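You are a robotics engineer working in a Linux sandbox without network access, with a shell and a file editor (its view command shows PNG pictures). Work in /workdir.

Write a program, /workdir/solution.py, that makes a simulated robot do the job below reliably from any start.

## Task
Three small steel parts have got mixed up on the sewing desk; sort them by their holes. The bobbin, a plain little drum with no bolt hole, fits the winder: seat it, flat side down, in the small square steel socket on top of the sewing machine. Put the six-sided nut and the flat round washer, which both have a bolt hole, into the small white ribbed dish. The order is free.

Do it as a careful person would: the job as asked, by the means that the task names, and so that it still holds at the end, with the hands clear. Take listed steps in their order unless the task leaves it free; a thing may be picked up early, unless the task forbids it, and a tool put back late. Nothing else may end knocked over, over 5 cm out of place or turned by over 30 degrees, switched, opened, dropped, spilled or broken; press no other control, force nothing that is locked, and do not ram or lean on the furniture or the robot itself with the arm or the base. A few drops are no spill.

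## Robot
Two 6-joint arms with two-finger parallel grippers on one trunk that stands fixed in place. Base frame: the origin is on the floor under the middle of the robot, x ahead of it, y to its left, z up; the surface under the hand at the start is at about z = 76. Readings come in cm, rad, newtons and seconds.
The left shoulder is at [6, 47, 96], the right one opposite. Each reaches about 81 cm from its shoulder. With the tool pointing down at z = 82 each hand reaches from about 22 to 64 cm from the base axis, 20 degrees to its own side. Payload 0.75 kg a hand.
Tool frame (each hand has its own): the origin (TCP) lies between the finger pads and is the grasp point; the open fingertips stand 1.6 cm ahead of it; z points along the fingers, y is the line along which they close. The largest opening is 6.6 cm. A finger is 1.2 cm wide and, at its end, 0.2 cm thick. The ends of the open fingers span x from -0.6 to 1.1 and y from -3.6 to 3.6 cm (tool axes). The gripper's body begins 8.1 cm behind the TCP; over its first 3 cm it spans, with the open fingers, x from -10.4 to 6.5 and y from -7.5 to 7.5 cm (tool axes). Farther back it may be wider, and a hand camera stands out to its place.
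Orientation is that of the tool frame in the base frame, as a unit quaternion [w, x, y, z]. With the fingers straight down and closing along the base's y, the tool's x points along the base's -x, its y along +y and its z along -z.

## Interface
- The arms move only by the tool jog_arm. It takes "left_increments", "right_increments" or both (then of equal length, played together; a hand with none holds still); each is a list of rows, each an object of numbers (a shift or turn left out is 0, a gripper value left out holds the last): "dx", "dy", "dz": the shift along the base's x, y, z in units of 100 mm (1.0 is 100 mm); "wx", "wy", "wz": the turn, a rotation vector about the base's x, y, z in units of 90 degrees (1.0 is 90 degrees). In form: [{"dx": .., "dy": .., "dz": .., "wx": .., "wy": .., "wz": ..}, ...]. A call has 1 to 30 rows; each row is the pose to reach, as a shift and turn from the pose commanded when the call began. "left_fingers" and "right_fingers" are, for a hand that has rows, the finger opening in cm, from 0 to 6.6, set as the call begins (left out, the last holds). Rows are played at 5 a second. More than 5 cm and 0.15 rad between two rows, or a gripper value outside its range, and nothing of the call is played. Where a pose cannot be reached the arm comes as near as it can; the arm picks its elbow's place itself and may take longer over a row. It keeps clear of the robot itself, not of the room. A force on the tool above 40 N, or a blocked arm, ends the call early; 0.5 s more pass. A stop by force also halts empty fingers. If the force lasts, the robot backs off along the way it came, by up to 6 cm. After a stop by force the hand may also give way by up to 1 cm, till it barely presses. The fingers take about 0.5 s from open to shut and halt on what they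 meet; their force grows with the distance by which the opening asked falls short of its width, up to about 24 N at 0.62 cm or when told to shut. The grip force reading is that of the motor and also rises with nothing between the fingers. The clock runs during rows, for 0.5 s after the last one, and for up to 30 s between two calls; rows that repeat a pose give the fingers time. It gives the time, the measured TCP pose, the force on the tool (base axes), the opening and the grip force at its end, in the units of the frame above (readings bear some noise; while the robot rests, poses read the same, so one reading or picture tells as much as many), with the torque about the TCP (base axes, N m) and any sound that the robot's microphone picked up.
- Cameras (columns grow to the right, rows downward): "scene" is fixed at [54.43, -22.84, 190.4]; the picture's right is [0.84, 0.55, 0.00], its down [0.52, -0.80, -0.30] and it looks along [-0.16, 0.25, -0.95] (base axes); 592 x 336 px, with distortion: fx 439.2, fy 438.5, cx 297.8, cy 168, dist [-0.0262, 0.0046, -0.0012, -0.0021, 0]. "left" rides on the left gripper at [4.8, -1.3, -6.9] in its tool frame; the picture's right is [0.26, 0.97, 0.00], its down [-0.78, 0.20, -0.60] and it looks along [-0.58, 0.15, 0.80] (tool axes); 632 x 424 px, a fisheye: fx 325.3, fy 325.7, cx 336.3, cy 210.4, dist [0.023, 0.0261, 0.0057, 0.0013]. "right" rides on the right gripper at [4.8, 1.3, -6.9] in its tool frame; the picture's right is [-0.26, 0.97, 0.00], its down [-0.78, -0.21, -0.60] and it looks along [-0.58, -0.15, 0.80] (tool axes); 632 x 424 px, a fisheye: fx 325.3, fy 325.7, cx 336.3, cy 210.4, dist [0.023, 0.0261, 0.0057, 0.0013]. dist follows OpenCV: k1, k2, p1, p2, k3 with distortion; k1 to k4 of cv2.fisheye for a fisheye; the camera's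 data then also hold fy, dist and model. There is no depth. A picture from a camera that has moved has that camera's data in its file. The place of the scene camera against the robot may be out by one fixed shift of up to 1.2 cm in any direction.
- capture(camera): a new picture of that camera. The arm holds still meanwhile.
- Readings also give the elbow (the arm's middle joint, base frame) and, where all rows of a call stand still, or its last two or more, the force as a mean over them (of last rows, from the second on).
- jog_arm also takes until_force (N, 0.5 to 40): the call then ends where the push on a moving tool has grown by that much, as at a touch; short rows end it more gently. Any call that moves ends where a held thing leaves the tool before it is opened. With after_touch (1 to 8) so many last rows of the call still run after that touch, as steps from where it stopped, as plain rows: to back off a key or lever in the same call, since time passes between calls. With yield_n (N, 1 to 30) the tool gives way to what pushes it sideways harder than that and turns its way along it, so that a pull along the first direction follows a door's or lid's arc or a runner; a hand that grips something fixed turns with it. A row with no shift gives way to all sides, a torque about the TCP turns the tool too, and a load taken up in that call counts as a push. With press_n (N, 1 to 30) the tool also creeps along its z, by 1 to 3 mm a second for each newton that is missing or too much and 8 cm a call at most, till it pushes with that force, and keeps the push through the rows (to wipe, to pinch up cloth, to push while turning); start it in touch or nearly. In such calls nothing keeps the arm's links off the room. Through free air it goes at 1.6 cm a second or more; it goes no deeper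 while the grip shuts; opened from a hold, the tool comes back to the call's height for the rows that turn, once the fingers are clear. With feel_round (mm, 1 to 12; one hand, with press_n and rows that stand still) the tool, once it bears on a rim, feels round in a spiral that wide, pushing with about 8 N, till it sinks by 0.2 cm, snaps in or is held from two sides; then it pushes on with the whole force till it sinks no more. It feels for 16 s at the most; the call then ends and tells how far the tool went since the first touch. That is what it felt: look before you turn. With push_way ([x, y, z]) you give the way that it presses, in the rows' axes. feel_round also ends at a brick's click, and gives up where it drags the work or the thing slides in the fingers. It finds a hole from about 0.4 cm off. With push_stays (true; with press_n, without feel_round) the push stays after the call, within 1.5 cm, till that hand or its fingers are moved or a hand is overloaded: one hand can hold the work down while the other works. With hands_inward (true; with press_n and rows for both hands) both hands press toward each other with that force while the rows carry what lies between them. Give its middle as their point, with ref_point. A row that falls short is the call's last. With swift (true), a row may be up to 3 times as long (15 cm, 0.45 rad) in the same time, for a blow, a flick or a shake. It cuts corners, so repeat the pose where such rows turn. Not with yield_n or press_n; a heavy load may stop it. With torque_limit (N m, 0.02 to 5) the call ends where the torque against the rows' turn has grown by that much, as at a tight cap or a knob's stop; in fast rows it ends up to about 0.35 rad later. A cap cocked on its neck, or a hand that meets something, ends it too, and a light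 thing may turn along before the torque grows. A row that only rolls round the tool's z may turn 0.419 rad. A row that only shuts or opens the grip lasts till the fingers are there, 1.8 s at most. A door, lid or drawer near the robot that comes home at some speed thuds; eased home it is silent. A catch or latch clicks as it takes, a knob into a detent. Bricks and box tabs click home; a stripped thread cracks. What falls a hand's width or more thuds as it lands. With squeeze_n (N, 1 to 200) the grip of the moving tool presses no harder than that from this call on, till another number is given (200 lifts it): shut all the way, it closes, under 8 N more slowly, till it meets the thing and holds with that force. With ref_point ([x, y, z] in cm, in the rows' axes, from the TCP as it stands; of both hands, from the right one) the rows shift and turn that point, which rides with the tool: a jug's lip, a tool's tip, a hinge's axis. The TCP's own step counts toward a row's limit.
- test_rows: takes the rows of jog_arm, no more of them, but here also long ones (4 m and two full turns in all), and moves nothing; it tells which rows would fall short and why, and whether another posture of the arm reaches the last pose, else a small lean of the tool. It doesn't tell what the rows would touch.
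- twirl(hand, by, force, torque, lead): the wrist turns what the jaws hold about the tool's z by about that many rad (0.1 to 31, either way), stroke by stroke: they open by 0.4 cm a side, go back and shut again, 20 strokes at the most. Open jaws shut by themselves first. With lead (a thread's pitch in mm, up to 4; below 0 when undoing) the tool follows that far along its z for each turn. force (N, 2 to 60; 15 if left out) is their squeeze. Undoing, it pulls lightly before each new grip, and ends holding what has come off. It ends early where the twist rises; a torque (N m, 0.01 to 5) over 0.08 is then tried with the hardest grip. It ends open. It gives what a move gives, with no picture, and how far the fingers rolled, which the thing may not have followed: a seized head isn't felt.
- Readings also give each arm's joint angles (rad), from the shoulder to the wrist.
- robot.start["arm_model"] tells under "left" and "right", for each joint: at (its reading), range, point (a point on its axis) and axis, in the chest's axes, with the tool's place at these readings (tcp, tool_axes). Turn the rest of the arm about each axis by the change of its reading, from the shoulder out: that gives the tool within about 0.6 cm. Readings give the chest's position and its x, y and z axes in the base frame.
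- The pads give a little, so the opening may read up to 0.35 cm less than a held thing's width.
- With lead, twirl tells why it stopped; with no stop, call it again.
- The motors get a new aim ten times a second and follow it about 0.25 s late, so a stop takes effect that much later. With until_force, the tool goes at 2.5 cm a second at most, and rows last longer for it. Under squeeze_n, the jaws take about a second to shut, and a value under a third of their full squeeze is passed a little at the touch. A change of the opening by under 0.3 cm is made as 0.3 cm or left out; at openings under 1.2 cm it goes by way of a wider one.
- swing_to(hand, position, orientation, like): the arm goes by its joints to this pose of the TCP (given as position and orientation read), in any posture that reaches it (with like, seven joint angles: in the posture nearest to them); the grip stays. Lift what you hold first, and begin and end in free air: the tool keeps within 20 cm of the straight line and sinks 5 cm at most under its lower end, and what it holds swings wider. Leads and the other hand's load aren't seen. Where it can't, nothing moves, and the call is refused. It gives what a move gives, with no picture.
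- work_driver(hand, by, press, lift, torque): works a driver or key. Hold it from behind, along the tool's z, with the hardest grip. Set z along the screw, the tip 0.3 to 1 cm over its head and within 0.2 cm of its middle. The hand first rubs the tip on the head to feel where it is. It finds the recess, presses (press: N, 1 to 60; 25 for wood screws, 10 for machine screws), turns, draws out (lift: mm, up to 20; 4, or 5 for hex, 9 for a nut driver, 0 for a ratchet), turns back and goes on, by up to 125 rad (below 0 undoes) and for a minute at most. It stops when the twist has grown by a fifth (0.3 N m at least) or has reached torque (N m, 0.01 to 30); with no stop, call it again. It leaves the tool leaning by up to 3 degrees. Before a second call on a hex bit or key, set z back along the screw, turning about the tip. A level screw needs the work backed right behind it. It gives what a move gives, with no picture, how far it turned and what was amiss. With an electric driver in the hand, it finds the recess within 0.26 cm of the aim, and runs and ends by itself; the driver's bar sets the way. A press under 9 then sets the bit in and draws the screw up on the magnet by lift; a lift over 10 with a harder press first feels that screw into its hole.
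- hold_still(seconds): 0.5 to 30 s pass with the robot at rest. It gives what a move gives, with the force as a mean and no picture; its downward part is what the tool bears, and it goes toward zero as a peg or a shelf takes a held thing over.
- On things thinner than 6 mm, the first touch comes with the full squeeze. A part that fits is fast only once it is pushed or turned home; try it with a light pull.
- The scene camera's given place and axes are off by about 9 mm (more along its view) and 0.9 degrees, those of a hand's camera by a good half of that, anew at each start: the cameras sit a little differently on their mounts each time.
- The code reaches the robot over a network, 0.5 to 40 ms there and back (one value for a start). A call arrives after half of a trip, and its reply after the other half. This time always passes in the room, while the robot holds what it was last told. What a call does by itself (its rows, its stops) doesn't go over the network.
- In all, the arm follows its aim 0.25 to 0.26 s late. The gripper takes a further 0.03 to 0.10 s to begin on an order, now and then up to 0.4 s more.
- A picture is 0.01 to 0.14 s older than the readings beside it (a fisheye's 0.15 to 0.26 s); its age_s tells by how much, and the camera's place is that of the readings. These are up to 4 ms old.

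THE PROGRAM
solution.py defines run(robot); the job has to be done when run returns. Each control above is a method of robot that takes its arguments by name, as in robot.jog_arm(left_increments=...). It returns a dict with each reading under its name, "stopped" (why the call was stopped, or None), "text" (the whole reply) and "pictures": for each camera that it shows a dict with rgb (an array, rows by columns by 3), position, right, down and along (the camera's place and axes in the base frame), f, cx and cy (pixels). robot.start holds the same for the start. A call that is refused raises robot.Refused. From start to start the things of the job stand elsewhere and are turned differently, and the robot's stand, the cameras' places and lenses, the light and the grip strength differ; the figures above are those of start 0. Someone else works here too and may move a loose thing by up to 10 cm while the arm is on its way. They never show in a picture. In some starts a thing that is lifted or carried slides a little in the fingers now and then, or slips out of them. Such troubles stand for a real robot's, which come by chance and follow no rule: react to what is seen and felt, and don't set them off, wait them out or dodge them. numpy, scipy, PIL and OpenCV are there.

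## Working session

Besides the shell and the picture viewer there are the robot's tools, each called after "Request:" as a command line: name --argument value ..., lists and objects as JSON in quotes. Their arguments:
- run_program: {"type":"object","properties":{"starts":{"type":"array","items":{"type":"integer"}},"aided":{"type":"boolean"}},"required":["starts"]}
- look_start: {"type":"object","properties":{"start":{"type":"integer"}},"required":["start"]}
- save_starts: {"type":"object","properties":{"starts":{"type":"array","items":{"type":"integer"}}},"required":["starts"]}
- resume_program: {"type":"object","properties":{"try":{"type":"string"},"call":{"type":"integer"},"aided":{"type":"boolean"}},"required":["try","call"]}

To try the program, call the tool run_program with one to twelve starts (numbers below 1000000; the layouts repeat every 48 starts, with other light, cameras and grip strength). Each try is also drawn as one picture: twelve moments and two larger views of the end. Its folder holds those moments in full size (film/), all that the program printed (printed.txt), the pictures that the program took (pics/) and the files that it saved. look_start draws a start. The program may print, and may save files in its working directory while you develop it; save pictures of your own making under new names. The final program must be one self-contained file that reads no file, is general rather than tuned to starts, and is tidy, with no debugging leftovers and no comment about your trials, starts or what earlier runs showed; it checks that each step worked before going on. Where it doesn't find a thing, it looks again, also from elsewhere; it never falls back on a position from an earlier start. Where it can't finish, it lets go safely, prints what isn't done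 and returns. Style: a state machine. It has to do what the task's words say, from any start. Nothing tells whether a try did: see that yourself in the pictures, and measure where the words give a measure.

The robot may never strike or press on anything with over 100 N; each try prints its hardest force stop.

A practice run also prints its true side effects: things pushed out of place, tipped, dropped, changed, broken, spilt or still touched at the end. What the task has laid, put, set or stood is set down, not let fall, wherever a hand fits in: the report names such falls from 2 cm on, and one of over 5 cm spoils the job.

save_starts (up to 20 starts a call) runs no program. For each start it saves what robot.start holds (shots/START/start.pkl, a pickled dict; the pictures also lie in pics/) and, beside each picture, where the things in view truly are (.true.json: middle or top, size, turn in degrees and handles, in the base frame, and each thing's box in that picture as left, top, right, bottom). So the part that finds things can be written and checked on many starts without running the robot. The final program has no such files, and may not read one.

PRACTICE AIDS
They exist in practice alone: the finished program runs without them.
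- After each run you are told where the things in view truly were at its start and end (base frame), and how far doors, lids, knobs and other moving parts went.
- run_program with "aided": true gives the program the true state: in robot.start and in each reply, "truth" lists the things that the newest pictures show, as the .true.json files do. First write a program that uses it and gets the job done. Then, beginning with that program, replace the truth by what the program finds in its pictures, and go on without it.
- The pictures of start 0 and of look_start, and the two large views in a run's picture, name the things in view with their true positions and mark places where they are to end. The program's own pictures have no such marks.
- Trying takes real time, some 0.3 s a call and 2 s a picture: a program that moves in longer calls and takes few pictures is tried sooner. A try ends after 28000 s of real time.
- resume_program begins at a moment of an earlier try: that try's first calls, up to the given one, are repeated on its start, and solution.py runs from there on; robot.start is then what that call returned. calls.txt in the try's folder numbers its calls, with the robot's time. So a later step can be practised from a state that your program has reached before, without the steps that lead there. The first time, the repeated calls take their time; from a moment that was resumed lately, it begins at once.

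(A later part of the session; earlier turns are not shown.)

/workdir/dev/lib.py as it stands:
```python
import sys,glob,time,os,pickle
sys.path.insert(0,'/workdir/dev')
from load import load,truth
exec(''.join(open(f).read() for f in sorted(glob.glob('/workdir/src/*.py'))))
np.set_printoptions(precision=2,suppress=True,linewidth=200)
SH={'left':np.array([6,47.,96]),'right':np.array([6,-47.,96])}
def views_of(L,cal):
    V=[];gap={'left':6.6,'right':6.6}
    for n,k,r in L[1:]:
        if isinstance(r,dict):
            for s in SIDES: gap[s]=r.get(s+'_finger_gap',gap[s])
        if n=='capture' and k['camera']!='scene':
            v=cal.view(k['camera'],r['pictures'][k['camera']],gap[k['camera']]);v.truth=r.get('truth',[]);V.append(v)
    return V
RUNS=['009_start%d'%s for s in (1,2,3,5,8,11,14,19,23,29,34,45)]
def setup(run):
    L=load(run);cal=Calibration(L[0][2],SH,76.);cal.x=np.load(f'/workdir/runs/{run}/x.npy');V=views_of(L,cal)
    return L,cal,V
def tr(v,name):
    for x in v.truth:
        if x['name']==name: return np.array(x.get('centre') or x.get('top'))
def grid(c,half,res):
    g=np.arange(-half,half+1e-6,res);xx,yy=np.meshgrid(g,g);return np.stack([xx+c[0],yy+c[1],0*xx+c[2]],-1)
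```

```bash
cd /workdir && cat src/c_see.py
```

```text
# ---------------------------------------------------------------- the things of the job (cm)

class Shape:
    """An upright body on its foot: an outline with its outward normals, and a height."""

    def __init__(self, radius, height, hole=0.0, corners=0, foot=None, band=0.35):
        self.radius, self.height, self.hole, self.corners, self.band = radius, height, hole, corners, band
        self.taper = 1.0 if foot is None else foot / radius
        self.normals = self.outline = ring(1.0)
        if corners:
            faces = ring(1.0, count=corners)
            along = np.linspace(-0.75, 0.75, 48 // corners)[:, None, None] * np.tan(np.pi / corners)
            self.outline = (faces + along * np.cross(UP, faces)).reshape(-1, 3)
            self.normals = np.tile(faces, (len(along), 1))
        self.outline = self.outline * radius

    def top(self, eye):
        return self.outline + self.height * UP, self.normals

    def silhouette(self, eye):
        top, foot = self.outline + self.height * UP, self.outline * self.taper
        slope = self.radius * (1 - self.taper) / self.height
        facing = ((eye - top) * (self.normals - slope * UP)).sum(1) > 0
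        return np.where(facing[:, None], foot, top), self.normals


SHAPES = {"bobbin": Shape(1.05, 1.2), "nut": Shape(0.865, 0.8, hole=0.43, corners=6, band=0.3),
          "washer": Shape(1.5, 0.2, hole=0.52), "dish": Shape(4.5, 4.6, foot=4.1, band=0.8)}
PARTS = ("bobbin", "nut", "washer")
FLANGES = np.array([-0.59, -0.47, 0.47, 0.59])
DISH_FLOOR, DISH_WALL = 0.8, 4.0
SOCKET_INNER, SOCKET_OUTER, SOCKET_WALL = 1.25, 1.55, 0.6

# The sewing machine in a frame at its socket's floor: x from front to back, y toward the needle.
MACHINE_HEIGHT = 26.0
MACHINE_MARKS = (("teal", (1.8, -7.2, -6.0)), ("teal", (-5.2, -0.5, -10.0)), ("teal", (3.7, -3.5, 0.7)),
                 ("red", (3.1, 16.0, 2.5)), ("red", (-7.0, -2.0, -22.8)), ("green", (-3.4, 25.0, -9.0)))
MACHINE_BOXES = (((-6.2, -6.0, -26.0), (9.8, 30.0, -20.0)), ((-4.2, -5.5, -20.0), (7.8, 5.2, 0.0)),
                 ((-2.9, 5.0, -8.0), (6.5, 29.3, 0.0)), ((-3.9, 21.0, -20.0), (7.0, 29.3, 0.0)),
                 ((-1.9, -8.8, -9.7), (5.5, -5.5, -2.3)), ((-6.4, -2.2, -11.7), (-4.0, 1.2, -8.3)),
                 ((-7.8, -3.5, -24.0), (-6.0, -0.5, -21.6)), ((2.7, -4.7, 0.0), (4.7, -2.3, 1.5)),
                 ((1.4, 14.2, 0.0), (4.8, 17.8, 5.2)), ((-0.25, 1.1, 1.45), (-0.15, 28.0, 1.55)))
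# A taut thread ends just over the socket's edge.
THREAD = np.linspace((-0.2, 1.1, 1.5), (-0.2, 6.1, 1.5), 26)


# ---------------------------------------------------------------- finding things in pictures

def paint(rgb, colour):
    red, green, blue = np.moveaxis(rgb.astype(np.float32) + 6, -1, 0)
    return np.float32({"teal": (np.minimum(green, blue) > 1.2 * red) & (blue > 0.8 * green) & (green > 0.8 * blue),
                       "red": (red > 1.6 * green) & (blue > 0.8 * green),
                       "green": (green > 1.15 * red) & (green > 1.25 * blue)}[colour])


def plane(centre, half, cell):
    """A level grid of points; rows go along y and columns along x."""
    ticks = np.arange(-round(half / cell), round(half / cell) + 1) * cell
    return centre + np.stack(np.meshgrid(ticks, ticks, [0.0]), -1)[:, :, 0]


def fit_edges(views, signal, edges, pose, spread, reaches, band, least_seen=0.7):
    """Shifts and turns a body (pose: x, y, z, yaw) till its edges lie where the signal rises outward.

    Returns the pose, how well the signal across the edges follows a clean step (up to 1) and that step's size.
    """
    first, pose, spread = np.array(pose, float), np.array(pose, float), np.array(spread, float)
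    images = [getattr(view, signal) for view in views]
    ticks = np.linspace(-1, 1, 31)

    def traces():
        rot = turn(2, pose[3])
        for view, image in zip(views, images):
            arms, normals = (a @ rot.T for a in edges((view.position - pose[:3]) @ rot))
            sight = pose[:3] + arms - view.position
            pixel = np.linalg.norm(sight, axis=1) / view.focal[0] / np.linalg.norm(
                np.cross(unit(sight), normals), axis=1)
            yield view, image, arms, normals, sight, pixel

    def across(view, image, arms, normals, offsets):
        return view.sample(image, (pose[:3] + arms)[:, None] + offsets[..., None] * normals[:, None])

    for reach in reaches:
        rows, found, weights = [], [], []
        for view, image, arms, normals, sight, pixel in traces():
            span, half = np.maximum(reach, 3 * pixel)[:, None], np.maximum(0.03, 1.3 * pixel)[:, None]
            rise = (across(view, image, arms, normals, ticks * span + half)
                    - across(view, image, arms, normals, ticks * span - half))
            rise = np.maximum(rise, 0) * across(view, view.free, arms, normals, ticks * span).min(1, keepdims=True)
            peak = ticks[(rise * (1 - 0.6 * ticks ** 2)).argmax(1)][:, None]
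            near = rise ** 2 * (np.abs(ticks - peak) * span <= half + span / 15)
            offset = (near * ticks * span).sum(1) / (near.sum(1) + 1e-9)
            strength = np.minimum(rise.max(1) / (np.percentile(rise.max(1), 60) + 1e-6), 1)
            row = np.c_[normals[:, :2], -(normals * sight).sum(1) / sight[:, 2], np.cross(arms, normals)[:, 2]]
            rows.append(row / pixel[:, None])
            found.append(offset / pixel)
            weights.append(strength ** 2 / 4)
        rows, found, weights = np.vstack(rows) * spread, np.concatenate(found), np.concatenate(weights)
        step = np.zeros(4)
        for width in (8, 4, 2, 1.2, 1.2):
            trust = weights / (1 + ((found - rows @ step) / width) ** 2)
            step = np.linalg.solve(rows.T @ (rows * trust[:, None]) + np.eye(4),
                                   rows.T @ (trust * found) + (first - pose) / spread)
        pose += step * spread

    likeness, size = [], []
    for view, image, arms, normals, _, pixel in traces():
        offsets = np.tile(ticks * band, (len(arms), 1))
        seen = across(view, view.free, arms, normals, offsets).min(1) > 0.5
        if seen.mean() > least_seen:
            values = across(view, image, arms, normals, offsets)[seen].ravel()
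            ideal = np.tanh(offsets / (1.3 * pixel[:, None]))[seen].ravel()
            shared = np.mean((values - values.mean()) * ideal)
            likeness.append(shared / (values.std() * ideal.std() + 1e-6))
            size.append(2 * shared / ideal.var())
    return pose, max(likeness, default=0.0), max(size, default=0.0)


def pale_spots(view, height, inner, outer, cell):
    """Places at that height where a pale patch about as big as `inner` lies amid wood."""
    points = plane(np.r_[view.position[:2], height], 1.2 * (view.position[2] - height) + outer, cell)
    warm, free = view.sample(view.warmth, points), view.sample(view.free, points)
    size = round(outer / cell)
    radius = np.hypot(*np.mgrid[-size:size + 1, -size:size + 1]) * cell

    def mean(where):
        kernel = np.float32(where) / where.sum()
        seen = cv2.filter2D(free, -1, kernel)
        return cv2.filter2D(warm * free, -1, kernel) / (seen + 1e-3), seen

    (inside, seen), (around, _) = mean(radius <= inner), mean((radius > 0.8 * outer) & (radius <= outer))
    drop = (around - inside) * (seen > 0.6)
    peaks = (drop == cv2.dilate(drop, np.ones((size, size)))) & (around > 0.1) & (drop > 0.25 * around)
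    return points[peaks]


def has_dark_hole(view, pose, height):
    centre, rim = (view.sample(view.brightness, pose[:3] + ring(r, height)).mean() for r in (0.18, 0.68))
    return rim - centre > 0.22


def fit_on_desk(view, name, place, least_seen=0.7):
    """Fits one thing near a place on the desk. Returns its pose and a score, which is 0 if it is something else."""
    shape = SHAPES[name]
    edges = shape.top if name == "nut" else shape.silhouette
    reaches = (0.6, 0.3, 0.15) if name in PARTS else (2.0, 1.0, 0.4)
    fits = [fit_edges([view], "warmth", edges, np.r_[place, yaw], (2, 2, 1e-3, 1), reaches, shape.band, least_seen)
            for yaw in (np.radians([0, 20, 40]) if shape.corners else [0])]
    pose, score, size = max(fits, key=lambda fit: fit[1])
    if name in ("nut", "bobbin") and has_dark_hole(view, pose, shape.height) != (name == "nut"):
        return pose, 0.0
    if name == "washer":
        hole, face = (view.sample(view.warmth, pose[:3] + ring(r, shape.height)).mean() for r in (0.2, 1.0))
        score *= hole - face > 0.3 * size
    return pose, score * (size > 0.08)


def sightings(view, desk):
    """All that looks like a part or the dish in a view, as (name, pose, score)."""
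    found = []
    for spot in pale_spots(view, desk + 0.7, 1.1, 2.4, 0.15):
        fits = [(name, *fit_on_desk(view, name, np.r_[spot[:2], desk])) for name in PARTS]
        found.append(max(fits, key=lambda fit: fit[2]))
    for spot in pale_spots(view, desk + 2.3, 4.0, 6.5, 0.4):
        found.append(("dish", *fit_on_desk(view, "dish", np.r_[spot[:2], desk])))
    return [fit for fit in found if fit[2] > 0.6]


def find_machine(views, height, cell=0.5):
    """The socket's pose by a vote of the machine's coloured knobs, and how many of them agree."""
    points = plane(np.zeros(3), 100, cell)
    votes = []
    for colour, mark in MACHINE_MARKS:
        level = points + (height + mark[2]) * UP
        hits = sum(view.sample(cv2.dilate(paint(view.rgb, colour) * view.free, np.ones((3, 3))), level) for view in views)
        seen = sum(view.sample(view.free, level) for view in views)
        votes.append(cv2.GaussianBlur(np.minimum(hits / (0.5 * seen + 1), 1), None, 0.7 / cell))
    best = np.zeros(4), 0.0
    for yaw in np.radians(np.arange(-180, 180, 1.5)):
        total = sum(cv2.warpAffine(vote, np.c_[np.eye(2), -(turn(2, yaw) @ mark)[:2] / cell], vote.shape)
                    for vote, (_, mark) in zip(votes, MACHINE_MARKS))
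        if total.max() > best[1]:
            best = np.r_[points.reshape(-1, 3)[total.argmax(), :2], height, yaw], total.max()
    return best


def fit_socket(views, pose, reach, depth, cell=0.02):
    """Lays the inner and outer lines of the socket's rim on the pictures' edges. Returns the pose and their strength."""
    rot, shifts = turn(2, pose[3]), np.arange(-reach, reach + cell / 2, cell)
    ticks, length = np.arange(-reach - 2, reach + 2, cell), np.linspace(-1, 1, 25) * max(1.2 - reach, 0.6)
    lines = np.array([-SOCKET_OUTER, -SOCKET_INNER, SOCKET_INNER, SOCKET_OUTER])
    best = pose, 0.0
    for lift in np.arange(-depth, depth + 0.01, 0.04):
        centre, totals = pose[:3] + (SOCKET_WALL + lift) * UP, []
        for across, along in (rot.T[:2], rot.T[1::-1]):
            points = centre + ticks[:, None, None] * across + length[:, None] * along
            total = 0
            for view in views:
                profile = view.sample(view.brightness, points).mean(1)
                seen = ndimage.minimum_filter1d(view.sample(view.free, points).min(1), 9)
                edge = np.abs(ndimage.gaussian_filter1d(profile, 0.02 / cell, order=1)) / cell * seen
                edge = np.sqrt(ndimage.gaussian_filter1d(edge, 0.05 / cell))
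                total = total + np.interp(shifts[:, None] + lines, ticks, edge).mean(1) / len(views)
            totals.append(total)
        strength = np.mean(np.max(totals, 1))
        if strength > best[1]:
            best = pose + np.r_[rot @ np.r_[shifts[np.argmax(totals, 1)], lift], 0], strength
    return best


def match_lines(view, points, tangents, shifts):
    """How well the picture's edges run along these lines, for each shift of them."""
    way = unit(view.project(points + 0.01 * tangents) - view.project(points))
    across = np.c_[way[:, 1] ** 2 - way[:, 0] ** 2, -2 * way[:, 0] * way[:, 1]]
    return (view.sample(view.grain, points + shifts[:, None]) * across).sum(-1).mean(-1)


def find_thread(view, tip, yaw, reach):
    """The point on the line of sight to the thread's end that is as far off as `tip`, and the thread's contrast."""
    ticks, sight = np.arange(-0.375, 0.4, 0.05), view.sight_axes(tip)
    thread = ticks[:, None] * turn(2, yaw)[:, 1]
    for far, cell in ((reach, 0.04), (0.05, 0.01)):
        tips = tip + lattice((far, far, 0), cell) @ sight
        contrast = view.sample(view.redness, tips[:, None] + thread) @ np.sign(ticks) / 8
        tip = tips[contrast.argmax()]
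    return tip, contrast.max()


def bobbin_lines(eye):
    """The rims of the bobbin's two flanges as far as they show from `eye`, in a frame at its middle."""
    points = np.vstack([ring(1.03, z, 32) for z in FLANGES])
    shares = (FLANGES[:, None] - points[:, 2]) / (eye[2] - points[:, 2])
    crossings = (points + shares[..., None] * (eye - points))[..., :2]
    points = points[~((shares > 0) & (np.linalg.norm(crossings, axis=2) < 1.02)).any(0)]
    return points, np.cross(UP, points)


def fit_bobbin(view, middle, poles, reach):
    """Finds the bobbin near `middle`, its axis along one of the poles. Returns its middle, its axis and a score."""
    def lines(pole):
        first = unit(np.cross(pole, sight[2] + 1e-3 * sight[0]))
        frame = np.array([first, np.cross(pole, first), pole])
        return [a @ frame for a in bobbin_lines(frame @ (view.position - middle))]

    sight = view.sight_axes(middle)
    for far, cell, stiffness in (((reach[0], reach[1], 0), 0.05, 0.02), ((0.06, 0.06, reach[2]), 0.03, 0.1)):
        shifts = lattice(far, cell) @ sight
        scores = np.array([match_lines(view, middle + points, tangents, shifts) for points, tangents in map(lines, poles)])
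        best, shift = np.unravel_index((scores - stiffness * (shifts ** 2).sum(1)).argmax(), scores.shape)
        middle, pole = middle + shifts[shift], poles[best]
        poles = poles[np.argsort(-poles @ pole)[:3]]
    return middle, pole, scores[best, shift]


def find_part(view, name, centre, reach):
    """The best match for a part lying flat on a level surface near `centre`: its foot and a score."""
    shape, shifts = SHAPES[name], lattice((reach, reach, 0), 0.06)
    shifts = shifts[np.linalg.norm(shifts, axis=1) <= reach]
    outline = np.vstack([shape.outline * size for size in (1, shape.hole / shape.radius) if size]) + shape.height * UP
    tangents = np.resize(np.cross(UP, shape.normals), outline.shape)
    scores = np.max([match_lines(view, centre + outline @ rot, tangents @ rot, shifts)
                     for rot in turn(2, np.radians(np.arange(0, 60, 12) if shape.corners else [0]))], 0)
    return centre + shifts[scores.argmax()], scores.max()
```

```bash
cd /workdir && cat src/d_arm.py src/e_plan.py
```

```text
# ---------------------------------------------------------------- moving an arm

class Setback(Exception):
    """A step did not work; the state machine looks again and takes it up anew."""


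class Stop(Setback):
    """The robot ended a move early."""


class Arm:
    """Moves one arm along joint paths. Each joint trails its order by a dead band, which is learnt and added."""

    def __init__(self, robot, side, calibration):
        self.robot, self.side, self.calibration, self.shoulder = robot, side, calibration, SHOULDER[side]
        self.band = np.radians([[-0.2, -1.9, -0.9, -0.2, -0.3, -0.2], [0.2, 0.0, 0.1, 0.2, 0.4, 0.2]])
        self.note(robot.start)
        self.order = None

    def note(self, reply):
        self.reply = reply
        self.q = read_joints(reply, self.side)
        self.gap = reply[self.side + "_finger_gap"]

    @property
    def pose(self):
        return self.calibration.tool(self.side, self.q)

    def joints(self, tcp, axes):
        return self.calibration.joints(self.side, tcp, axes)

    def anchor(self):
        """Rows count from the last order, which is unknown at the start and after a stop: this sets it anew."""
        self.order = self.q + self.band.mean(0)
        tcp, axes = forward(self.shoulder, self.order)
        try:
            self.note(self.robot.swing_to(hand=self.side, position=tcp.tolist(),
                                          orientation=np.roll(Rotation.from_matrix(axes).as_quat(), 1).tolist(),
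                                          like=list(self.reply[self.side + "_joint angles"])))
        except self.robot.Refused:
            self.order = self.q.copy()

    def rows(self, orders):
        (here, facing), (there, turned) = forward(self.shoulder, self.order), forward(self.shoulder, orders)
        steps = np.c_[(there - here) / 10, Rotation.from_matrix(turned @ facing.T).as_rotvec() / (np.pi / 2)]
        return [dict(zip(("dx", "dy", "dz", "wx", "wy", "wz"), map(float, step))) for step in steps]

    def lengths(self, path):
        """The steps of a joint path, in units of the longest row that is played."""
        tcp, axes = forward(self.shoulder, path)
        angles = Rotation.from_matrix(axes[1:] @ np.swapaxes(axes[:-1], 1, 2)).magnitude()
        return np.max([np.linalg.norm(np.diff(tcp, axis=0), axis=1) / 4.2, angles / 0.13,
                       np.abs(np.diff(path, axis=0)).max(1) / 0.12], 0)

    def play(self, orders, **options):
        path = np.vstack([self.order, orders])
        pieces = np.ceil(self.lengths(path) + 1e-6).astype(int)
        orders = np.vstack([np.linspace(a, b, n + 1)[1:] for a, b, n in zip(path, path[1:], pieces)])
        for part in np.array_split(orders, -(-len(orders) // 30)):
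            self.note(self.robot.jog_arm(**{self.side + "_increments": self.rows(part)}, **options))
            self.order = part[-1]
            if self.reply["stopped"] or "out of reach" in self.reply["text"]:
                reason = self.reply["stopped"] or "out of reach"
                self.anchor()
                raise Stop(f"the {self.side} arm was stopped ({reason})")

    def follow(self, waypoints, pace=0.8, learn=0.6):
        """Eases through the joint waypoints; `pace` is the top speed as a share of the longest row."""
        start, path = self.q, np.vstack([self.q, waypoints])
        if not np.isfinite(path).all():
            raise Setback(f"a pose is out of the {self.side} arm's reach")
        path = np.vstack([np.linspace(a, b, 6, endpoint=False) for a, b in zip(path, path[1:])] + [path[-1]])
        travelled = np.r_[0, np.cumsum(self.lengths(path) + 1e-9)]
        count = int(travelled[-1] / pace) + 5
        speeds = np.minimum(np.minimum(np.arange(1, count + 1), np.arange(count, 0, -1) ** 1.5 / 2), 4)
        marks = np.cumsum(speeds) / speeds.sum() * travelled[-1]
        goals = np.stack([np.interp(marks, travelled, joint) for joint in path.T], 1)
        lead, way, turning, orders = self.order - start, np.zeros(6), start, []
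        still = np.abs(path - start).max(0) < np.radians(0.06)
        for goal in np.where(still, start, goals):
            way = np.where(np.abs(goal - turning) > np.radians(0.05), np.sign(goal - turning), way)
            turning = np.where((goal - turning) * way > 0, goal, turning)
            lead = np.where(way > 0, self.band[1], np.where(way < 0, self.band[0], lead))
            orders.append(goal + lead)
        self.play(orders + orders[-1:] * 2)
        change = np.clip(np.where(way == 0, 0, self.order - self.q - lead), -0.02, 0.02)
        far = np.abs(path - start).max(0) > np.radians(2)
        self.band += learn * change * np.maximum([way < 0, way > 0], far)

    def slide(self, tcp, axes, pace=0.3, learn=0.6):
        """Goes straight to a pose nearby."""
        here, facing = self.pose
        shares = np.linspace(0, 1, 6)[1:, None]
        turns = Rotation.from_rotvec(shares * Rotation.from_matrix(axes @ facing.T).as_rotvec()).as_matrix()
        self.follow(self.joints(here + shares * (tcp - here), turns @ facing), pace, learn)

    def shift(self, step, **options):
        """Adds a small step to the order, as it is needed to press on something."""
        tcp, axes = forward(self.shoulder, self.order)
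        orders = inverse(self.shoulder, tcp + np.atleast_2d(step), axes)
        if not np.isfinite(orders).all():
            raise Setback(f"a pose is out of the {self.side} arm's reach")
        try:
            self.play(np.vstack([orders, orders[-1], orders[-1]]), **options)
        except Stop as stop:
            note(f"shift {stop}")

    def fingers(self, opening, **options):
        """Sets the opening and waits till the fingers rest."""
        for _ in range(4):
            before = self.gap
            self.play([self.order] * 3, **{self.side + "_fingers": float(opening)}, **options)
            if abs(self.gap - opening) < 0.15 or abs(self.gap - before) < 0.05 and _:
                break

    def look(self):
        picture = self.robot.capture(camera=self.side)["pictures"][self.side]
        return self.calibration.view(self.side, picture, self.gap)


# ---------------------------------------------------------------- planning

def withdrawn(tcp, axes, distance):
    """Where the tool is on its way in or out: first a little straight up, then back along the fingers."""
    return tcp + min(distance, 1.2) * UP - max(distance - 1.2, 0) * axes[..., 2]


def grasp_position(place, axes, tip_height, overlap):
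    """The TCP at which the pads' lowest `overlap` cm lie beside a part, their lowest corner `tip_height` over its foot."""
    pad = apply(axes[..., None, :, :], PAD)
    lowest = pad[..., 2].min(-1, keepdims=True)
    low = (pad[..., 2] <= lowest + overlap)[..., None]
    return place - (pad * low).sum(-2) / low.sum(-2) * [1, 1, 0] + (tip_height - lowest) * UP


class Room:
    """What is known of the things around, and how well an arm's posture keeps clear of them."""

    def __init__(self, calibration):
        self.calibration = calibration
        self.machine, self.things = None, {}
        self.random = np.random.default_rng(0)

    def distance(self, points, ignore=None):
        found = [box_distance(points, *box) for box in ROBOT_BOXES]
        if self.machine is not None:
            local = (points - self.machine[:3]) @ turn(2, self.machine[3])
            found += [box_distance(local, *box) for box in MACHINE_BOXES]
        for name, pose in self.things.items():
            if name != ignore:
                shape, offset = SHAPES[name], points - pose[:3]
                section = np.stack([np.hypot(offset[..., 0], offset[..., 1]), offset[..., 2]], -1)
                inner = DISH_WALL if name == "dish" else -shape.radius
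                found.append(box_distance(section, (inner, -5), (shape.radius, shape.height)))
        return np.min(found, 0)

    def clearance(self, side, q, gap, ignore=None):
        """For each posture: the room about the arm and about the fingers, and the height of both over the desk."""
        q = q + self.calibration.offsets(side)[:6]
        (tcp, axes), (elbow, wrist, _) = forward(SHOULDER[side], q), arm_frames(SHOULDER[side], q)
        body, fingers = (tcp[:, None] + points @ np.swapaxes(axes, 1, 2) for points in
                         (HAND_BODY, np.vstack([finger_points(gap, -1), finger_points(gap, 1)])))
        forearm = elbow[:, None] + np.linspace(0.2, 1, 6)[:, None] * (wrist - elbow)[:, None]
        return np.array([np.minimum(self.distance(body).min(1), self.distance(forearm).min(1) - LINK_RADIUS),
                         self.distance(fingers, ignore).min(1),
                         body[..., 2].min(1) - self.calibration.desk, fingers[..., 2].min(1) - self.calibration.desk])

    def strain(self, side, q, gap, ignore=None):
        """The cost of each posture: it grows near things and near the joints' ends, and is infinite at them."""
        with np.errstate(invalid="ignore"):
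            slack = np.minimum(q - JOINT_LOW, JOINT_HIGH - q).min(1)
            able = slack > 0
        cost = np.full(len(q), np.inf)
        if able.any():
            body, fingers, height, _ = self.clearance(side, q[able], gap, ignore)
            cost[able] = np.where((body > 1.0) & (fingers > 0.05) & (height > 1.8), 0, np.inf) + sum(
                weight * np.maximum(1 - value / wanted, 0) ** 2 for value, wanted, weight in
                ((body, 4.0, 6), (fingers, 1.5, 6), (height, 8.0, 3), (slack[able], 0.2, 2),
                 (q[able, 2] - JOINT_LOW[2], 0.65, 10)))
        return cost

    def stance(self, side, tcp, axes, gap, ignore=None):
        """The cost of each tool pose, with the way in to it."""
        cost = np.zeros(len(tcp))
        for distance in (0, 4, HOVER):
            able = np.isfinite(cost)
            q = self.calibration.joints(side, withdrawn(tcp[able], axes[able], distance), axes[able])
            cost[able] = np.maximum(cost[able], self.strain(side, q, gap, ignore))
        return cost

    def route(self, side, start, goal, gap):
        """Joint waypoints from start to goal that keep clear of things: the shortest way over random postures."""
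        if not np.isfinite([start, goal]).all():
            raise Setback(f"a pose is out of the {side} arm's reach")
        ends = self.clearance(side, np.array([start, goal]), gap)
        wanted = np.array([3.5, 3.5, 9.0, 8.0])[:, None]

        def clear(q):
            near = [np.abs((q - end) * JOINT_WEIGHT).max(1) for end in (start, goal)]
            needed = np.minimum(wanted, np.minimum(*(ends[:, [k]] - 0.4 + 5 * near[k] for k in (0, 1))))
            return (self.clearance(side, q, gap) >= needed).all(0)

        for spread in (0.2, 0.35, 0.5):
            vias = start + self.random.uniform(-0.1, 1.1, (120, 1)) * (goal - start)
            vias = np.clip(vias + self.random.normal(0, spread, vias.shape) * [0.7, 1, 1, 0.5, 1, 0.5],
                           JOINT_LOW + 0.1, JOINT_HIGH - 0.1)
            nodes = np.vstack([start, goal, vias[clear(vias)]])
            lengths = np.linalg.norm((nodes[:, None] - nodes) * JOINT_WEIGHT, axis=2) + 0.05
            passed = set()
            for _ in range(150):
                total, before = dijkstra(lengths, indices=0, return_predecessors=True)
                if not np.isfinite(total[1]):
                    break
                way = [1]
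                while way[0]:
                    way.insert(0, before[way[0]])
                for a, b in set(zip(way, way[1:])) - passed:
                    if clear(np.linspace(nodes[a], nodes[b], int(lengths[a, b] / 0.03) + 2)).all():
                        passed.add((a, b))
                    else:
                        lengths[a, b] = lengths[b, a] = np.inf
                if passed.issuperset(zip(way, way[1:])):
                    return nodes[way[1:]]
        raise Setback(f"no clear way for the {side} arm")

    def viewpoint(self, side, target, sight, distance, near):
        """The posture from which the camera best sees the target along `sight` from that far, and its cost."""
        asides = (-0.2, -0.35, -0.6) if distance < 18 else (-0.25, -0.4)
        heading, lean, aside, depth = (a.ravel() for a in np.meshgrid(
            np.radians(np.arange(0, 360, 15)), np.radians(np.arange(-60, 50, 10)), asides, (0.8, 1, 1.4, 2)))
        eye, _ = self.calibration.mount(side)
        axes, ray = tool_axes(heading, lean), unit(np.c_[aside, np.full(len(aside), -eye[1] / 9), np.ones(len(aside))])
        tcp = target - apply(axes, eye + ray * (depth * distance)[:, None])
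        q = self.calibration.joints(side, tcp, axes)
        cost = (6 * np.arccos(np.clip(apply(axes, ray) @ unit(np.asarray(sight, float)), -1, 1))
                + 3 * np.abs(np.log(depth)) + 0.3 * np.linalg.norm((q - near) * JOINT_WEIGHT, axis=1))
        best = np.argsort(cost)[:600]
        cost = cost[best] + self.strain(side, q[best], WIDE_OPEN)
        cost[np.isnan(cost)] = np.inf
        return q[best[cost.argmin()]], cost.min()
```

```bash
cd /workdir && cat src/f_job.py; cat dev/rec.py build.sh dev/lib0.py
```

```text
# ---------------------------------------------------------------- the job

DESK_HEIGHT = 76.0
HOVER = 9.0
MOST_TRIES = 8
# Views over the desk for the right arm: bearing, distance from the shoulder, height, lean, way of the lean, roll.
SURVEY = ((0, 24, 116, 0, 0, 0), (28, 22, 114, -8, 0, 0), (66, 30, 114, -8, 0, 0), (58, 36, 115, 15, -70, -20),
          (50, 38, 114, 0, 0, 60), (52, 54, 114, 35, 0, 155), (24, 48, 114, 25, 0, 155), (35, 34, 115, 18, 75, 40))
# Per part: width in the grip, opening to come down with, height of the fingertips, overlap of the pads, cost of a lean.
GRIP = {"bobbin": (2.1, 4.0, 0.4, 0.8, 2.0), "nut": (1.9, 3.6, 0.1, 0.55, 4.0), "washer": (3.0, 4.6, 0.0, 0.12, 14.0)}
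HEADINGS = np.radians(np.arange(0, 360, 10))
LEANS = np.radians(np.arange(-30, 46, 5))


def survey_posture(side, bearing, distance, height, lean, way, roll):
    mirror = 1 if side == "right" else -1
    bearing, way, roll = np.radians([bearing, way, roll]) * mirror
    axes = turn(2, bearing + way) @ turn(1, -np.radians(lean)) @ turn(2, -way) @ tool_axes(0, 0) @ turn(2, roll)
    tcp = SHOULDER[side] * [1, 1, 0] + turn(2, bearing) @ [distance, 0, height]
    return inverse(SHOULDER[side], tcp, axes)


def lean_of(axes):
    return np.arcsin(-axes[..., 2, 0])


class Job:
    """The state machine: each state does one step, checks it and returns the next state."""

    def __init__(self, robot):
        self.calibration = Calibration(robot.start, SHOULDER, DESK_HEIGHT)
        self.room = Room(self.calibration)
        self.arms = {side: Arm(robot, side, self.calibration) for side in SIDES}
        self.todo = ["washer", "nut", "bobbin"]
        self.tries = dict.fromkeys(self.todo, 0)
        self.arm, self.part, self.goal = self.arms["right"], None, None
        self.tcp = self.axes = self.held = self.lean = self.socket_side = None
        self.in_dish, self.last_seen = {}, {}

    # ------------------------------------------------------------ helpers

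    def go(self, arm, q, pace=0.8):
        arm.follow(self.room.route(arm.side, arm.q, q, arm.gap), pace)

    def park(self, arm):
        home = survey_posture(arm.side, *SURVEY[0])
        if np.abs(arm.q - home).max() > 0.1:
            self.go(arm, home)

    def take_turn(self, side):
        """Makes this the working arm, with the other one out of its way."""
        self.park(self.arms[SIDES[1 - SIDES.index(side)]])
        self.arm = self.arms[side]

    def look_at(self, target, sight, distance):
        q, cost = self.room.viewpoint(self.arm.side, target, sight, distance, self.arm.q)
        if not np.isfinite(cost):
            raise Setback("no place to look from")
        self.go(self.arm, q)
        return self.arm.look()

    def locate(self, views):
        """Notes where the views show the loose parts and the dish; returns the names of those found."""
        wanted = {"dish", *self.todo} - {self.part if self.held is not None else None}
        seen = [(name, np.r_[pose, score]) for view in views
                for name, pose, score in sightings(view, self.calibration.desk) if score > 0.8 and name in wanted]
        found = {name for name, _ in seen}
        for name in found:
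            own = np.array([fit for kind, fit in seen if kind == name])
            together = np.linalg.norm(own[:, None, :2] - own[:, :2], axis=2) < 1.0
            group = own[together[(together @ own[:, 4]).argmax()]]
            self.room.things[name] = group[group[:, 4].argmax(), :4]
        return found

    def refit(self, name, view):
        """Measures a thing anew in a close view; returns how far it lies from where it was thought to be."""
        before = self.room.things[name]
        pose, score = fit_on_desk(view, name, before[:3], 0.3 if name == "dish" else 0.6)
        note(f"refit {name} {pose - before} {score:.2f}")
        if score > 0.7:
            self.room.things[name] = pose
        elif name not in self.locate([view]):
            self.lose(name, before[:3])
            raise Setback(f"the {name} is not where it was")
        return np.linalg.norm(self.room.things[name][:2] - before[:2])

    def lose(self, name, place):
        self.room.things.pop(name, None)
        self.last_seen[name] = np.r_[place[:2], self.calibration.desk]

    def gripping(self):
        return -0.6 < self.arm.gap - GRIP[self.part][0] < 0.35

    def check_grip(self):
        if not self.gripping():
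            raise Setback(f"the {self.part} is not in the grip")

    def withdraw(self, distance=HOVER):
        tcp, axes = self.arm.pose
        self.arm.slide(withdrawn(tcp, axes, 1.2), axes, learn=0)
        self.arm.slide(withdrawn(tcp, axes, distance), axes, 0.5)

    def release(self):
        self.check_grip()
        self.arm.fingers(GRIP[self.part][0] + 0.7)
        self.held = None
        self.arm.look()  # dev
        self.withdraw()
        self.arm.fingers(WIDE_OPEN)

    def lower(self, tcp, touch):
        """Brings the TCP down to a place in short steps; with `touch` on till it rests on what is there."""
        arm, unanswered = self.arm, 0.0
        for _ in range(20):
            miss = tcp - arm.pose[0]
            aside = np.linalg.norm(miss[:2])
            if aside < 0.2 and (unanswered > 0.7 or miss[2] > -0.12 and not touch):
                return
            step = np.clip(-miss[2] - (0.6 if aside > 0.15 else 0), 0.3 * (touch and aside < 0.15), 0.5)
            step *= unanswered < 0.8
            arm.shift(np.r_[0.8 * miss[:2], -step])
            unanswered = max(unanswered + step - (tcp - arm.pose[0] - miss)[2], 0) * (miss[2] > -0.5)
            note(f"  lower {step:.2f} {arm.pose[0] - tcp} {unanswered:.2f}")

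    # ------------------------------------------------------------ choosing poses

    def grasps(self, side):
        """Poses to take the part with: TCP, axes and cost."""
        _, opening, tip_height, overlap, lean_cost = GRIP[self.part]
        heading, lean = (a.ravel() for a in np.meshgrid(HEADINGS, LEANS))
        axes = tool_axes(heading, lean)
        tcp = grasp_position(self.room.things[self.part][:3], axes, tip_height, overlap)
        return tcp, axes, self.room.stance(side, tcp, axes, opening, self.part) + lean_cost * lean ** 2

    def seats(self, side):
        """Poses that put the bobbin on the socket's floor, with the fingers on either side of the thread."""
        socket, leans = self.room.machine, LEANS if self.held is None else [self.lean]
        heading, lean = (a.ravel() for a in np.meshgrid(socket[3] + np.radians(np.arange(0, 360, 5)), leans))
        axes = tool_axes(heading, lean)
        tcp = (grasp_position(socket[:3], axes, *GRIP["bobbin"][2:4]) if self.held is None
               else socket[:3] - apply(axes, self.held))
        room = finger_distance((socket[:3] + THREAD @ turn(2, socket[3]).T - tcp[:, None]) @ axes, 2.1).min(1)
        cost = np.where(room > 0.25, 5 * np.maximum(1 - room, 0) ** 2, np.inf)
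        able = np.isfinite(cost)
        cost[able] += self.room.stance(side, tcp[able] + 1.3 * UP, axes[able], 2.8)
        return tcp, axes, cost

    def dish_spots(self, side):
        """Poses that put the part on the dish's floor, beside what is there already."""
        dish, (width, _, tip_height, overlap, _) = self.room.things["dish"], GRIP[self.part]
        heading, lean, ahead = (a.ravel() for a in np.meshgrid(HEADINGS[::2], LEANS[::2], np.arange(-1.8, 1.9, 0.9)))
        axes = tool_axes(heading, lean)
        offset = ahead[:, None] * np.c_[np.cos(heading), np.sin(heading), 0 * heading]
        tcp = grasp_position(dish[:3] + offset + DISH_FLOOR * UP, axes, tip_height + 0.7, overlap)
        cost = self.room.stance(side, tcp, axes, width + 0.7, self.part) + 3 * lean ** 2
        for other in self.in_dish.values():
            cost += 2 * np.maximum(2.6 - np.linalg.norm(offset - other, axis=1), 0)
        if not self.in_dish:
            cost += 2 * np.maximum(0.9 - np.abs(ahead), 0)
        return tcp, axes, cost

    def onward(self, side, q, lean):
        """Poses at the goal, and the cost of each for a part taken in each of the postures q."""
        tcp, axes, cost = {"socket": self.seats, "dish": self.dish_spots}[self.goal](side)
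        tcp, axes, cost = (a[np.isfinite(cost)] for a in (tcp, axes, cost))
        travel = np.linalg.norm((self.calibration.joints(side, tcp, axes) - q[:, None]) * JOINT_WEIGHT, axis=2)
        tilt = np.abs(lean_of(axes) - lean[:, None])
        return tcp, axes, cost + 1.5 * travel + (np.where(tilt < 0.01, 0, np.inf) if self.part == "bobbin" else 3 * tilt ** 2)

    def best_grasp(self, side):
        """The best grasp from which this arm can also bring the part to the goal: cost, TCP and axes."""
        tcp, axes, cost = self.grasps(side)
        q, able = self.calibration.joints(side, tcp, axes), np.isfinite(cost)
        cost[able] += (self.onward(side, q[able], lean_of(axes[able]))[2].min(1, initial=np.inf)
                       + np.linalg.norm((q[able] - self.arms[side].q) * JOINT_WEIGHT, axis=1))
        best = cost.argmin()
        return cost[best], tcp[best], axes[best]

    # ------------------------------------------------------------ states

    def survey(self):
        for arm in self.arms.values():
            arm.anchor()
        for side, arm in self.arms.items():
            for station in SURVEY:
                arm.follow([survey_posture(side, *station)])
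                self.calibration.add(arm.look())
            arm.follow([survey_posture(side, *SURVEY[0])])
        agreed = self.calibration.solve(np.r_[np.geomspace(30, 0.7, 16), [0.7] * 3])
        self.room.machine, votes = find_machine(self.calibration.views, self.calibration.desk + MACHINE_HEIGHT)
        found = self.locate(self.calibration.views)
        note(f"agreed {agreed} votes {votes:.1f} machine {self.room.machine} {found}")
        note(None, x=self.calibration.x, machine=self.room.machine, things=dict(self.room.things))
        return self.choose

    def choose(self):
        left = [part for part in self.todo if self.tries[part] < MOST_TRIES]
        if not left:
            return self.finish
        self.part = left[0]
        self.tries[self.part] += 1
        self.goal = "socket" if self.part == "bobbin" else "dish"
        if self.missing():
            return self.search
        costs = {side: self.best_grasp(side)[0] for side in SIDES}
        note(f"{self.part} {np.array(list(costs.values()))}")
        side = min(costs, key=costs.get)
        if not np.isfinite(costs[side]):
            raise Setback(f"no arm reaches the {self.part}")
        self.take_turn(side)
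        return self.inspect if self.goal == "socket" and self.socket_side != side else self.approach

    def missing(self):
        return ({self.part if self.held is None else None, self.goal} & set(SHAPES)) - set(self.room.things)

    def search(self):
        name = min(self.missing())
        if name in self.last_seen:
            for distance in (24, 38):
                if name in self.locate([self.look_at(self.last_seen[name], -UP, distance)]):
                    return self.carry if self.held is not None else self.choose
        if self.held is not None:
            raise Setback(f"the {name} is not in sight")
        for side in SIDES:
            self.take_turn(side)
            for station in SURVEY:
                self.go(self.arm, survey_posture(side, *station))
                if name in self.locate([self.arm.look()]):
                    return self.choose
        self.tries[self.part] = MOST_TRIES
        return self.choose

    def inspect(self):
        socket = self.room.machine
        way = unit((socket[:3] - self.arm.shoulder) * [1, 1, 0])
        views = [self.look_at(socket[:3], sight, 14) for sight in
                 (turn(2, 0.8) @ way - 1.2 * UP, turn(2, -0.8) @ way - 1.2 * UP, -UP)]
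        pose, _ = fit_socket(views, socket, 1.0, 0.1)
        pose, strength = fit_socket(views, pose, 0.3, 0.1)
        note(f"socket {pose - socket} {strength:.2f}", socket=pose)
        self.room.machine, self.socket_side = pose, self.arm.side
        return self.approach

    def approach(self):
        arm, views = self.arm, []
        if self.goal == "socket":
            views.append(self.look_at(self.room.things[self.part][:3], -UP, 17))
            if self.refit(self.part, views[-1]) > 3:
                return self.choose
        arm.fingers(GRIP[self.part][1])
        for distance in (HOVER, 4.0):
            cost, tcp, self.axes = self.best_grasp(arm.side)
            if not np.isfinite(cost):
                return self.choose
            self.go(arm, arm.joints(withdrawn(tcp, self.axes, distance), self.axes), 0.8 if distance == HOVER else 0.4)
            views.append(arm.look())
            if self.refit(self.part, views[-1]) > 1.0:
                return self.choose
        if self.goal == "socket":
            shape, before = SHAPES[self.part], self.room.things[self.part]
            self.room.things[self.part] = fit_edges(views, "warmth", shape.silhouette, before, (1, 1, 0.1, 1e-3),
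                                                    (0.4, 0.2, 0.15), shape.band)[0]
            note(f"joint fit {self.room.things[self.part] - before}", place=self.room.things[self.part])
        return self.grasp

    def grasp(self):
        arm, axes, place = self.arm, self.axes, self.room.things[self.part]
        _, _, tip_height, overlap, _ = GRIP[self.part]
        tcp = grasp_position(place[:3], axes, tip_height, overlap)
        arm.slide(tcp + 1.2 * UP, axes)
        self.lower(tcp, self.part == "washer")
        note(f"down {arm.pose[0] - tcp} lean {np.degrees(lean_of(axes)):.0f}")
        arm.fingers(0)
        note(f"gap {arm.gap} {arm.pose[0] - tcp}")
        arm.look()  # dev
        here, facing = arm.pose
        self.held, self.lean = (place[:3] - here) @ facing * [1, 0, 1], lean_of(facing)
        note(None, held=self.held)
        self.lose(self.part, place)
        self.check_grip()
        return self.carry

    def carry(self):
        arm = self.arm
        tcp, axes, cost = self.onward(arm.side, arm.q[None], np.array([self.lean]))
        if not np.isfinite(cost).any():
            raise Setback(f"the {self.goal} is out of reach")
        self.tcp, self.axes = tcp[cost.argmin()], axes[cost.argmin()]
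        here, facing = arm.pose
        low = np.clip(self.calibration.desk + HOVER + TIP_Z - here[2], 0, HOVER)
        out = [arm.joints(withdrawn(here, facing, share * low), facing) for share in (0.13, 0.4, 0.7, 1)]
        into = [arm.joints(withdrawn(self.tcp, self.axes, distance), self.axes)
                for distance in ((6.0,) if self.goal == "dish" else (HOVER, 6.0, 4.0))]
        arm.follow([*out, *self.room.route(arm.side, out[-1], into[0], arm.gap), *into[1:]])
        self.check_grip()
        return {"socket": self.seat, "dish": self.deliver}[self.goal]

    def deliver(self):
        arm, before = self.arm, self.room.things["dish"]
        if self.refit("dish", arm.look()) > 1.0:
            return self.carry
        tcp = self.tcp + self.room.things["dish"][:3] - before[:3]
        arm.slide(tcp, self.axes, 0.4)
        note(f"at {arm.pose[0] - tcp} lean {np.degrees(lean_of(self.axes)):.0f}")
        if self.refit("dish", arm.look()) > 1.5:
            return self.carry
        here, facing = arm.pose
        self.in_dish[self.part] = (here + facing @ self.held - self.room.things["dish"][:3]) * [1, 1, 0]
        self.release()
        self.look_at(self.room.things["dish"][:3] + DISH_FLOOR * UP, -UP, 18)
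        self.todo.remove(self.part)
        return self.choose

    def seat(self):
        arm, socket, tcp, axes = self.arm, self.room.machine, self.tcp, self.axes
        away = turn(2, socket[3]) @ [0, -1, 0]
        arm.look()
        arm.slide(tcp + 2.2 * UP + 0.3 * away, axes)
        arm.look()  # dev
        note(f"seat q {np.degrees(arm.q)} lean {np.degrees(self.lean):.0f}")
        feelers = np.vstack([np.zeros(3), ring(0.2, count=4), ring(0.35, count=8)])
        unanswered, blocked = 0.0, 0
        for _ in range(50):
            self.check_grip()
            here, facing = arm.pose
            offset = here + facing @ self.held - socket[:3]
            note(f"  insert {offset} {unanswered:.2f} {blocked} F{np.linalg.norm(arm.reply[arm.side + '_force']):.0f}")
            height = offset[2]
            if height < 0.36:
                break
            aim = away * (0.3 if height > 1.35 else 0.07) + turn(2, socket[3]) @ feelers[blocked // 2 % len(feelers)]
            miss = (aim - offset)[:2]
            aside = np.linalg.norm(miss)
            step = np.clip(height - (0.15 if aside < 0.1 or height < 0.5 else 0.85 if aside < 0.25 else 1.8), 0, 0.4)
            step *= unanswered < 0.6
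            arm.shift(np.r_[0.8 * miss, -step])
            unanswered = max(unanswered + step - (here - arm.pose[0])[2], 0) * (height < 1.0 or blocked > 0)
            blocked += unanswered > 0.55 and aside < 0.12
        else:
            arm.look()  # dev
            raise Setback("the bobbin does not go into the socket")
        arm.look()  # dev
        self.release()
        self.look_at(socket[:3], -UP, 14)
        self.todo.remove(self.part)
        return self.choose

    def recover(self):
        arm = self.arm
        if self.held is not None and not self.gripping():
            self.held = None
            self.lose(self.part, arm.pose[0])
        _, fingers, _, height = self.room.clearance(arm.side, arm.q[None], arm.gap)[:, 0]
        if self.held is None and arm.gap < 3:
            arm.fingers(3)
        if min(fingers, height) < 3:
            self.withdraw(6)
        if self.held is None:
            arm.fingers(WIDE_OPEN)
            return self.choose
        self.tries[self.part] += 1
        if self.tries[self.part] > MOST_TRIES:
            return None
        return self.search if self.missing() else self.carry

    def finish(self):
        for arm in self.arms.values():
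            self.park(arm)


def run(robot):
    job = Job(robot)
    state = job.survey
    for _ in range(200):
        note(None, state=state.__name__)
        try:
            state = state()
        except Setback as setback:
            note(f"SETBACK {setback}")
            state = job.recover
        if not state:
            break
    if job.todo:
        print("Not done:", ", ".join(job.todo))


# ---- development only
import pickle as _pk, traceback as _tb, time as _time
np.set_printoptions(precision=2,suppress=True,linewidth=200)
_R=[None];_F=[None]
def note(text,**data):
    if text is not None: _F[0].write('[%d] %s\n'%(len(_R[0].log)-1,text));_F[0].flush()
    elif 'state' in data: _F[0].write('[%d] == %s\n'%(len(_R[0].log)-1,data['state']))
    _R[0].notes.append((len(_R[0].log)-1,text,data))
class _Rec:
    def __init__(s,r): s._r=r; s.start=r.start; s.Refused=r.Refused; s.log=[('start',{},r.start)]; s.notes=[]
    def __getattr__(s,n):
        f=getattr(s._r,n)
        def g(**k):
            try: rep=f(**k)
            except s.Refused as e:
                s.log.append((n,k,'REFUSED '+str(e))); raise
            s.log.append((n,k,rep)); return rep
        return g
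    def save(s):
        out=[]
        for n,k,rep in s.log:
            if isinstance(rep,dict) and rep.get('pictures'):
                rep=dict(rep); rep['pictures']={c:dict(p,rgb=cv2.imencode('.png',p['rgb'])[1]) for c,p in rep['pictures'].items()}
            out.append((n,k,rep))
        _pk.dump(out,open('rec.pkl','wb'));_pk.dump(s.notes,open('notes.pkl','wb'))
_run=run
def run(robot):
    r=_R[0]=_Rec(robot);_F[0]=open('notes.txt','w')
    try: _run(r)
    except Exception: _F[0].write(_tb.format_exc());raise
    finally: r.save();_F[0].close()
#!/bin/bash
cd /workdir; cat src/*.py "$@" > solution.py
from lib import *
def note(*a,**k): pass
NM={'bobbin':'bobbin','nut':'hex nut','washer':'flat washer','dish':'ramekin','socket':'bobbin winder seat'}
def setup(run):
    L=load(run);N=pickle.load(open(f'/workdir/runs/{run}/notes.pkl','rb'));cal=Calibration(L[0][2],SH,76.)
    cal.x=[d['x'] for _,_,d in N if 'x' in d][-1];V=views_of(L,cal)
    for v,k in zip(V,[k for k,(n,kw,r) in enumerate(L) if n=='capture' and kw['camera']!='scene']): v.k=k
    return L,cal,V,N
def T(v,name):
    for x in v.truth:
        if x['name']==NM[name]: return x
```

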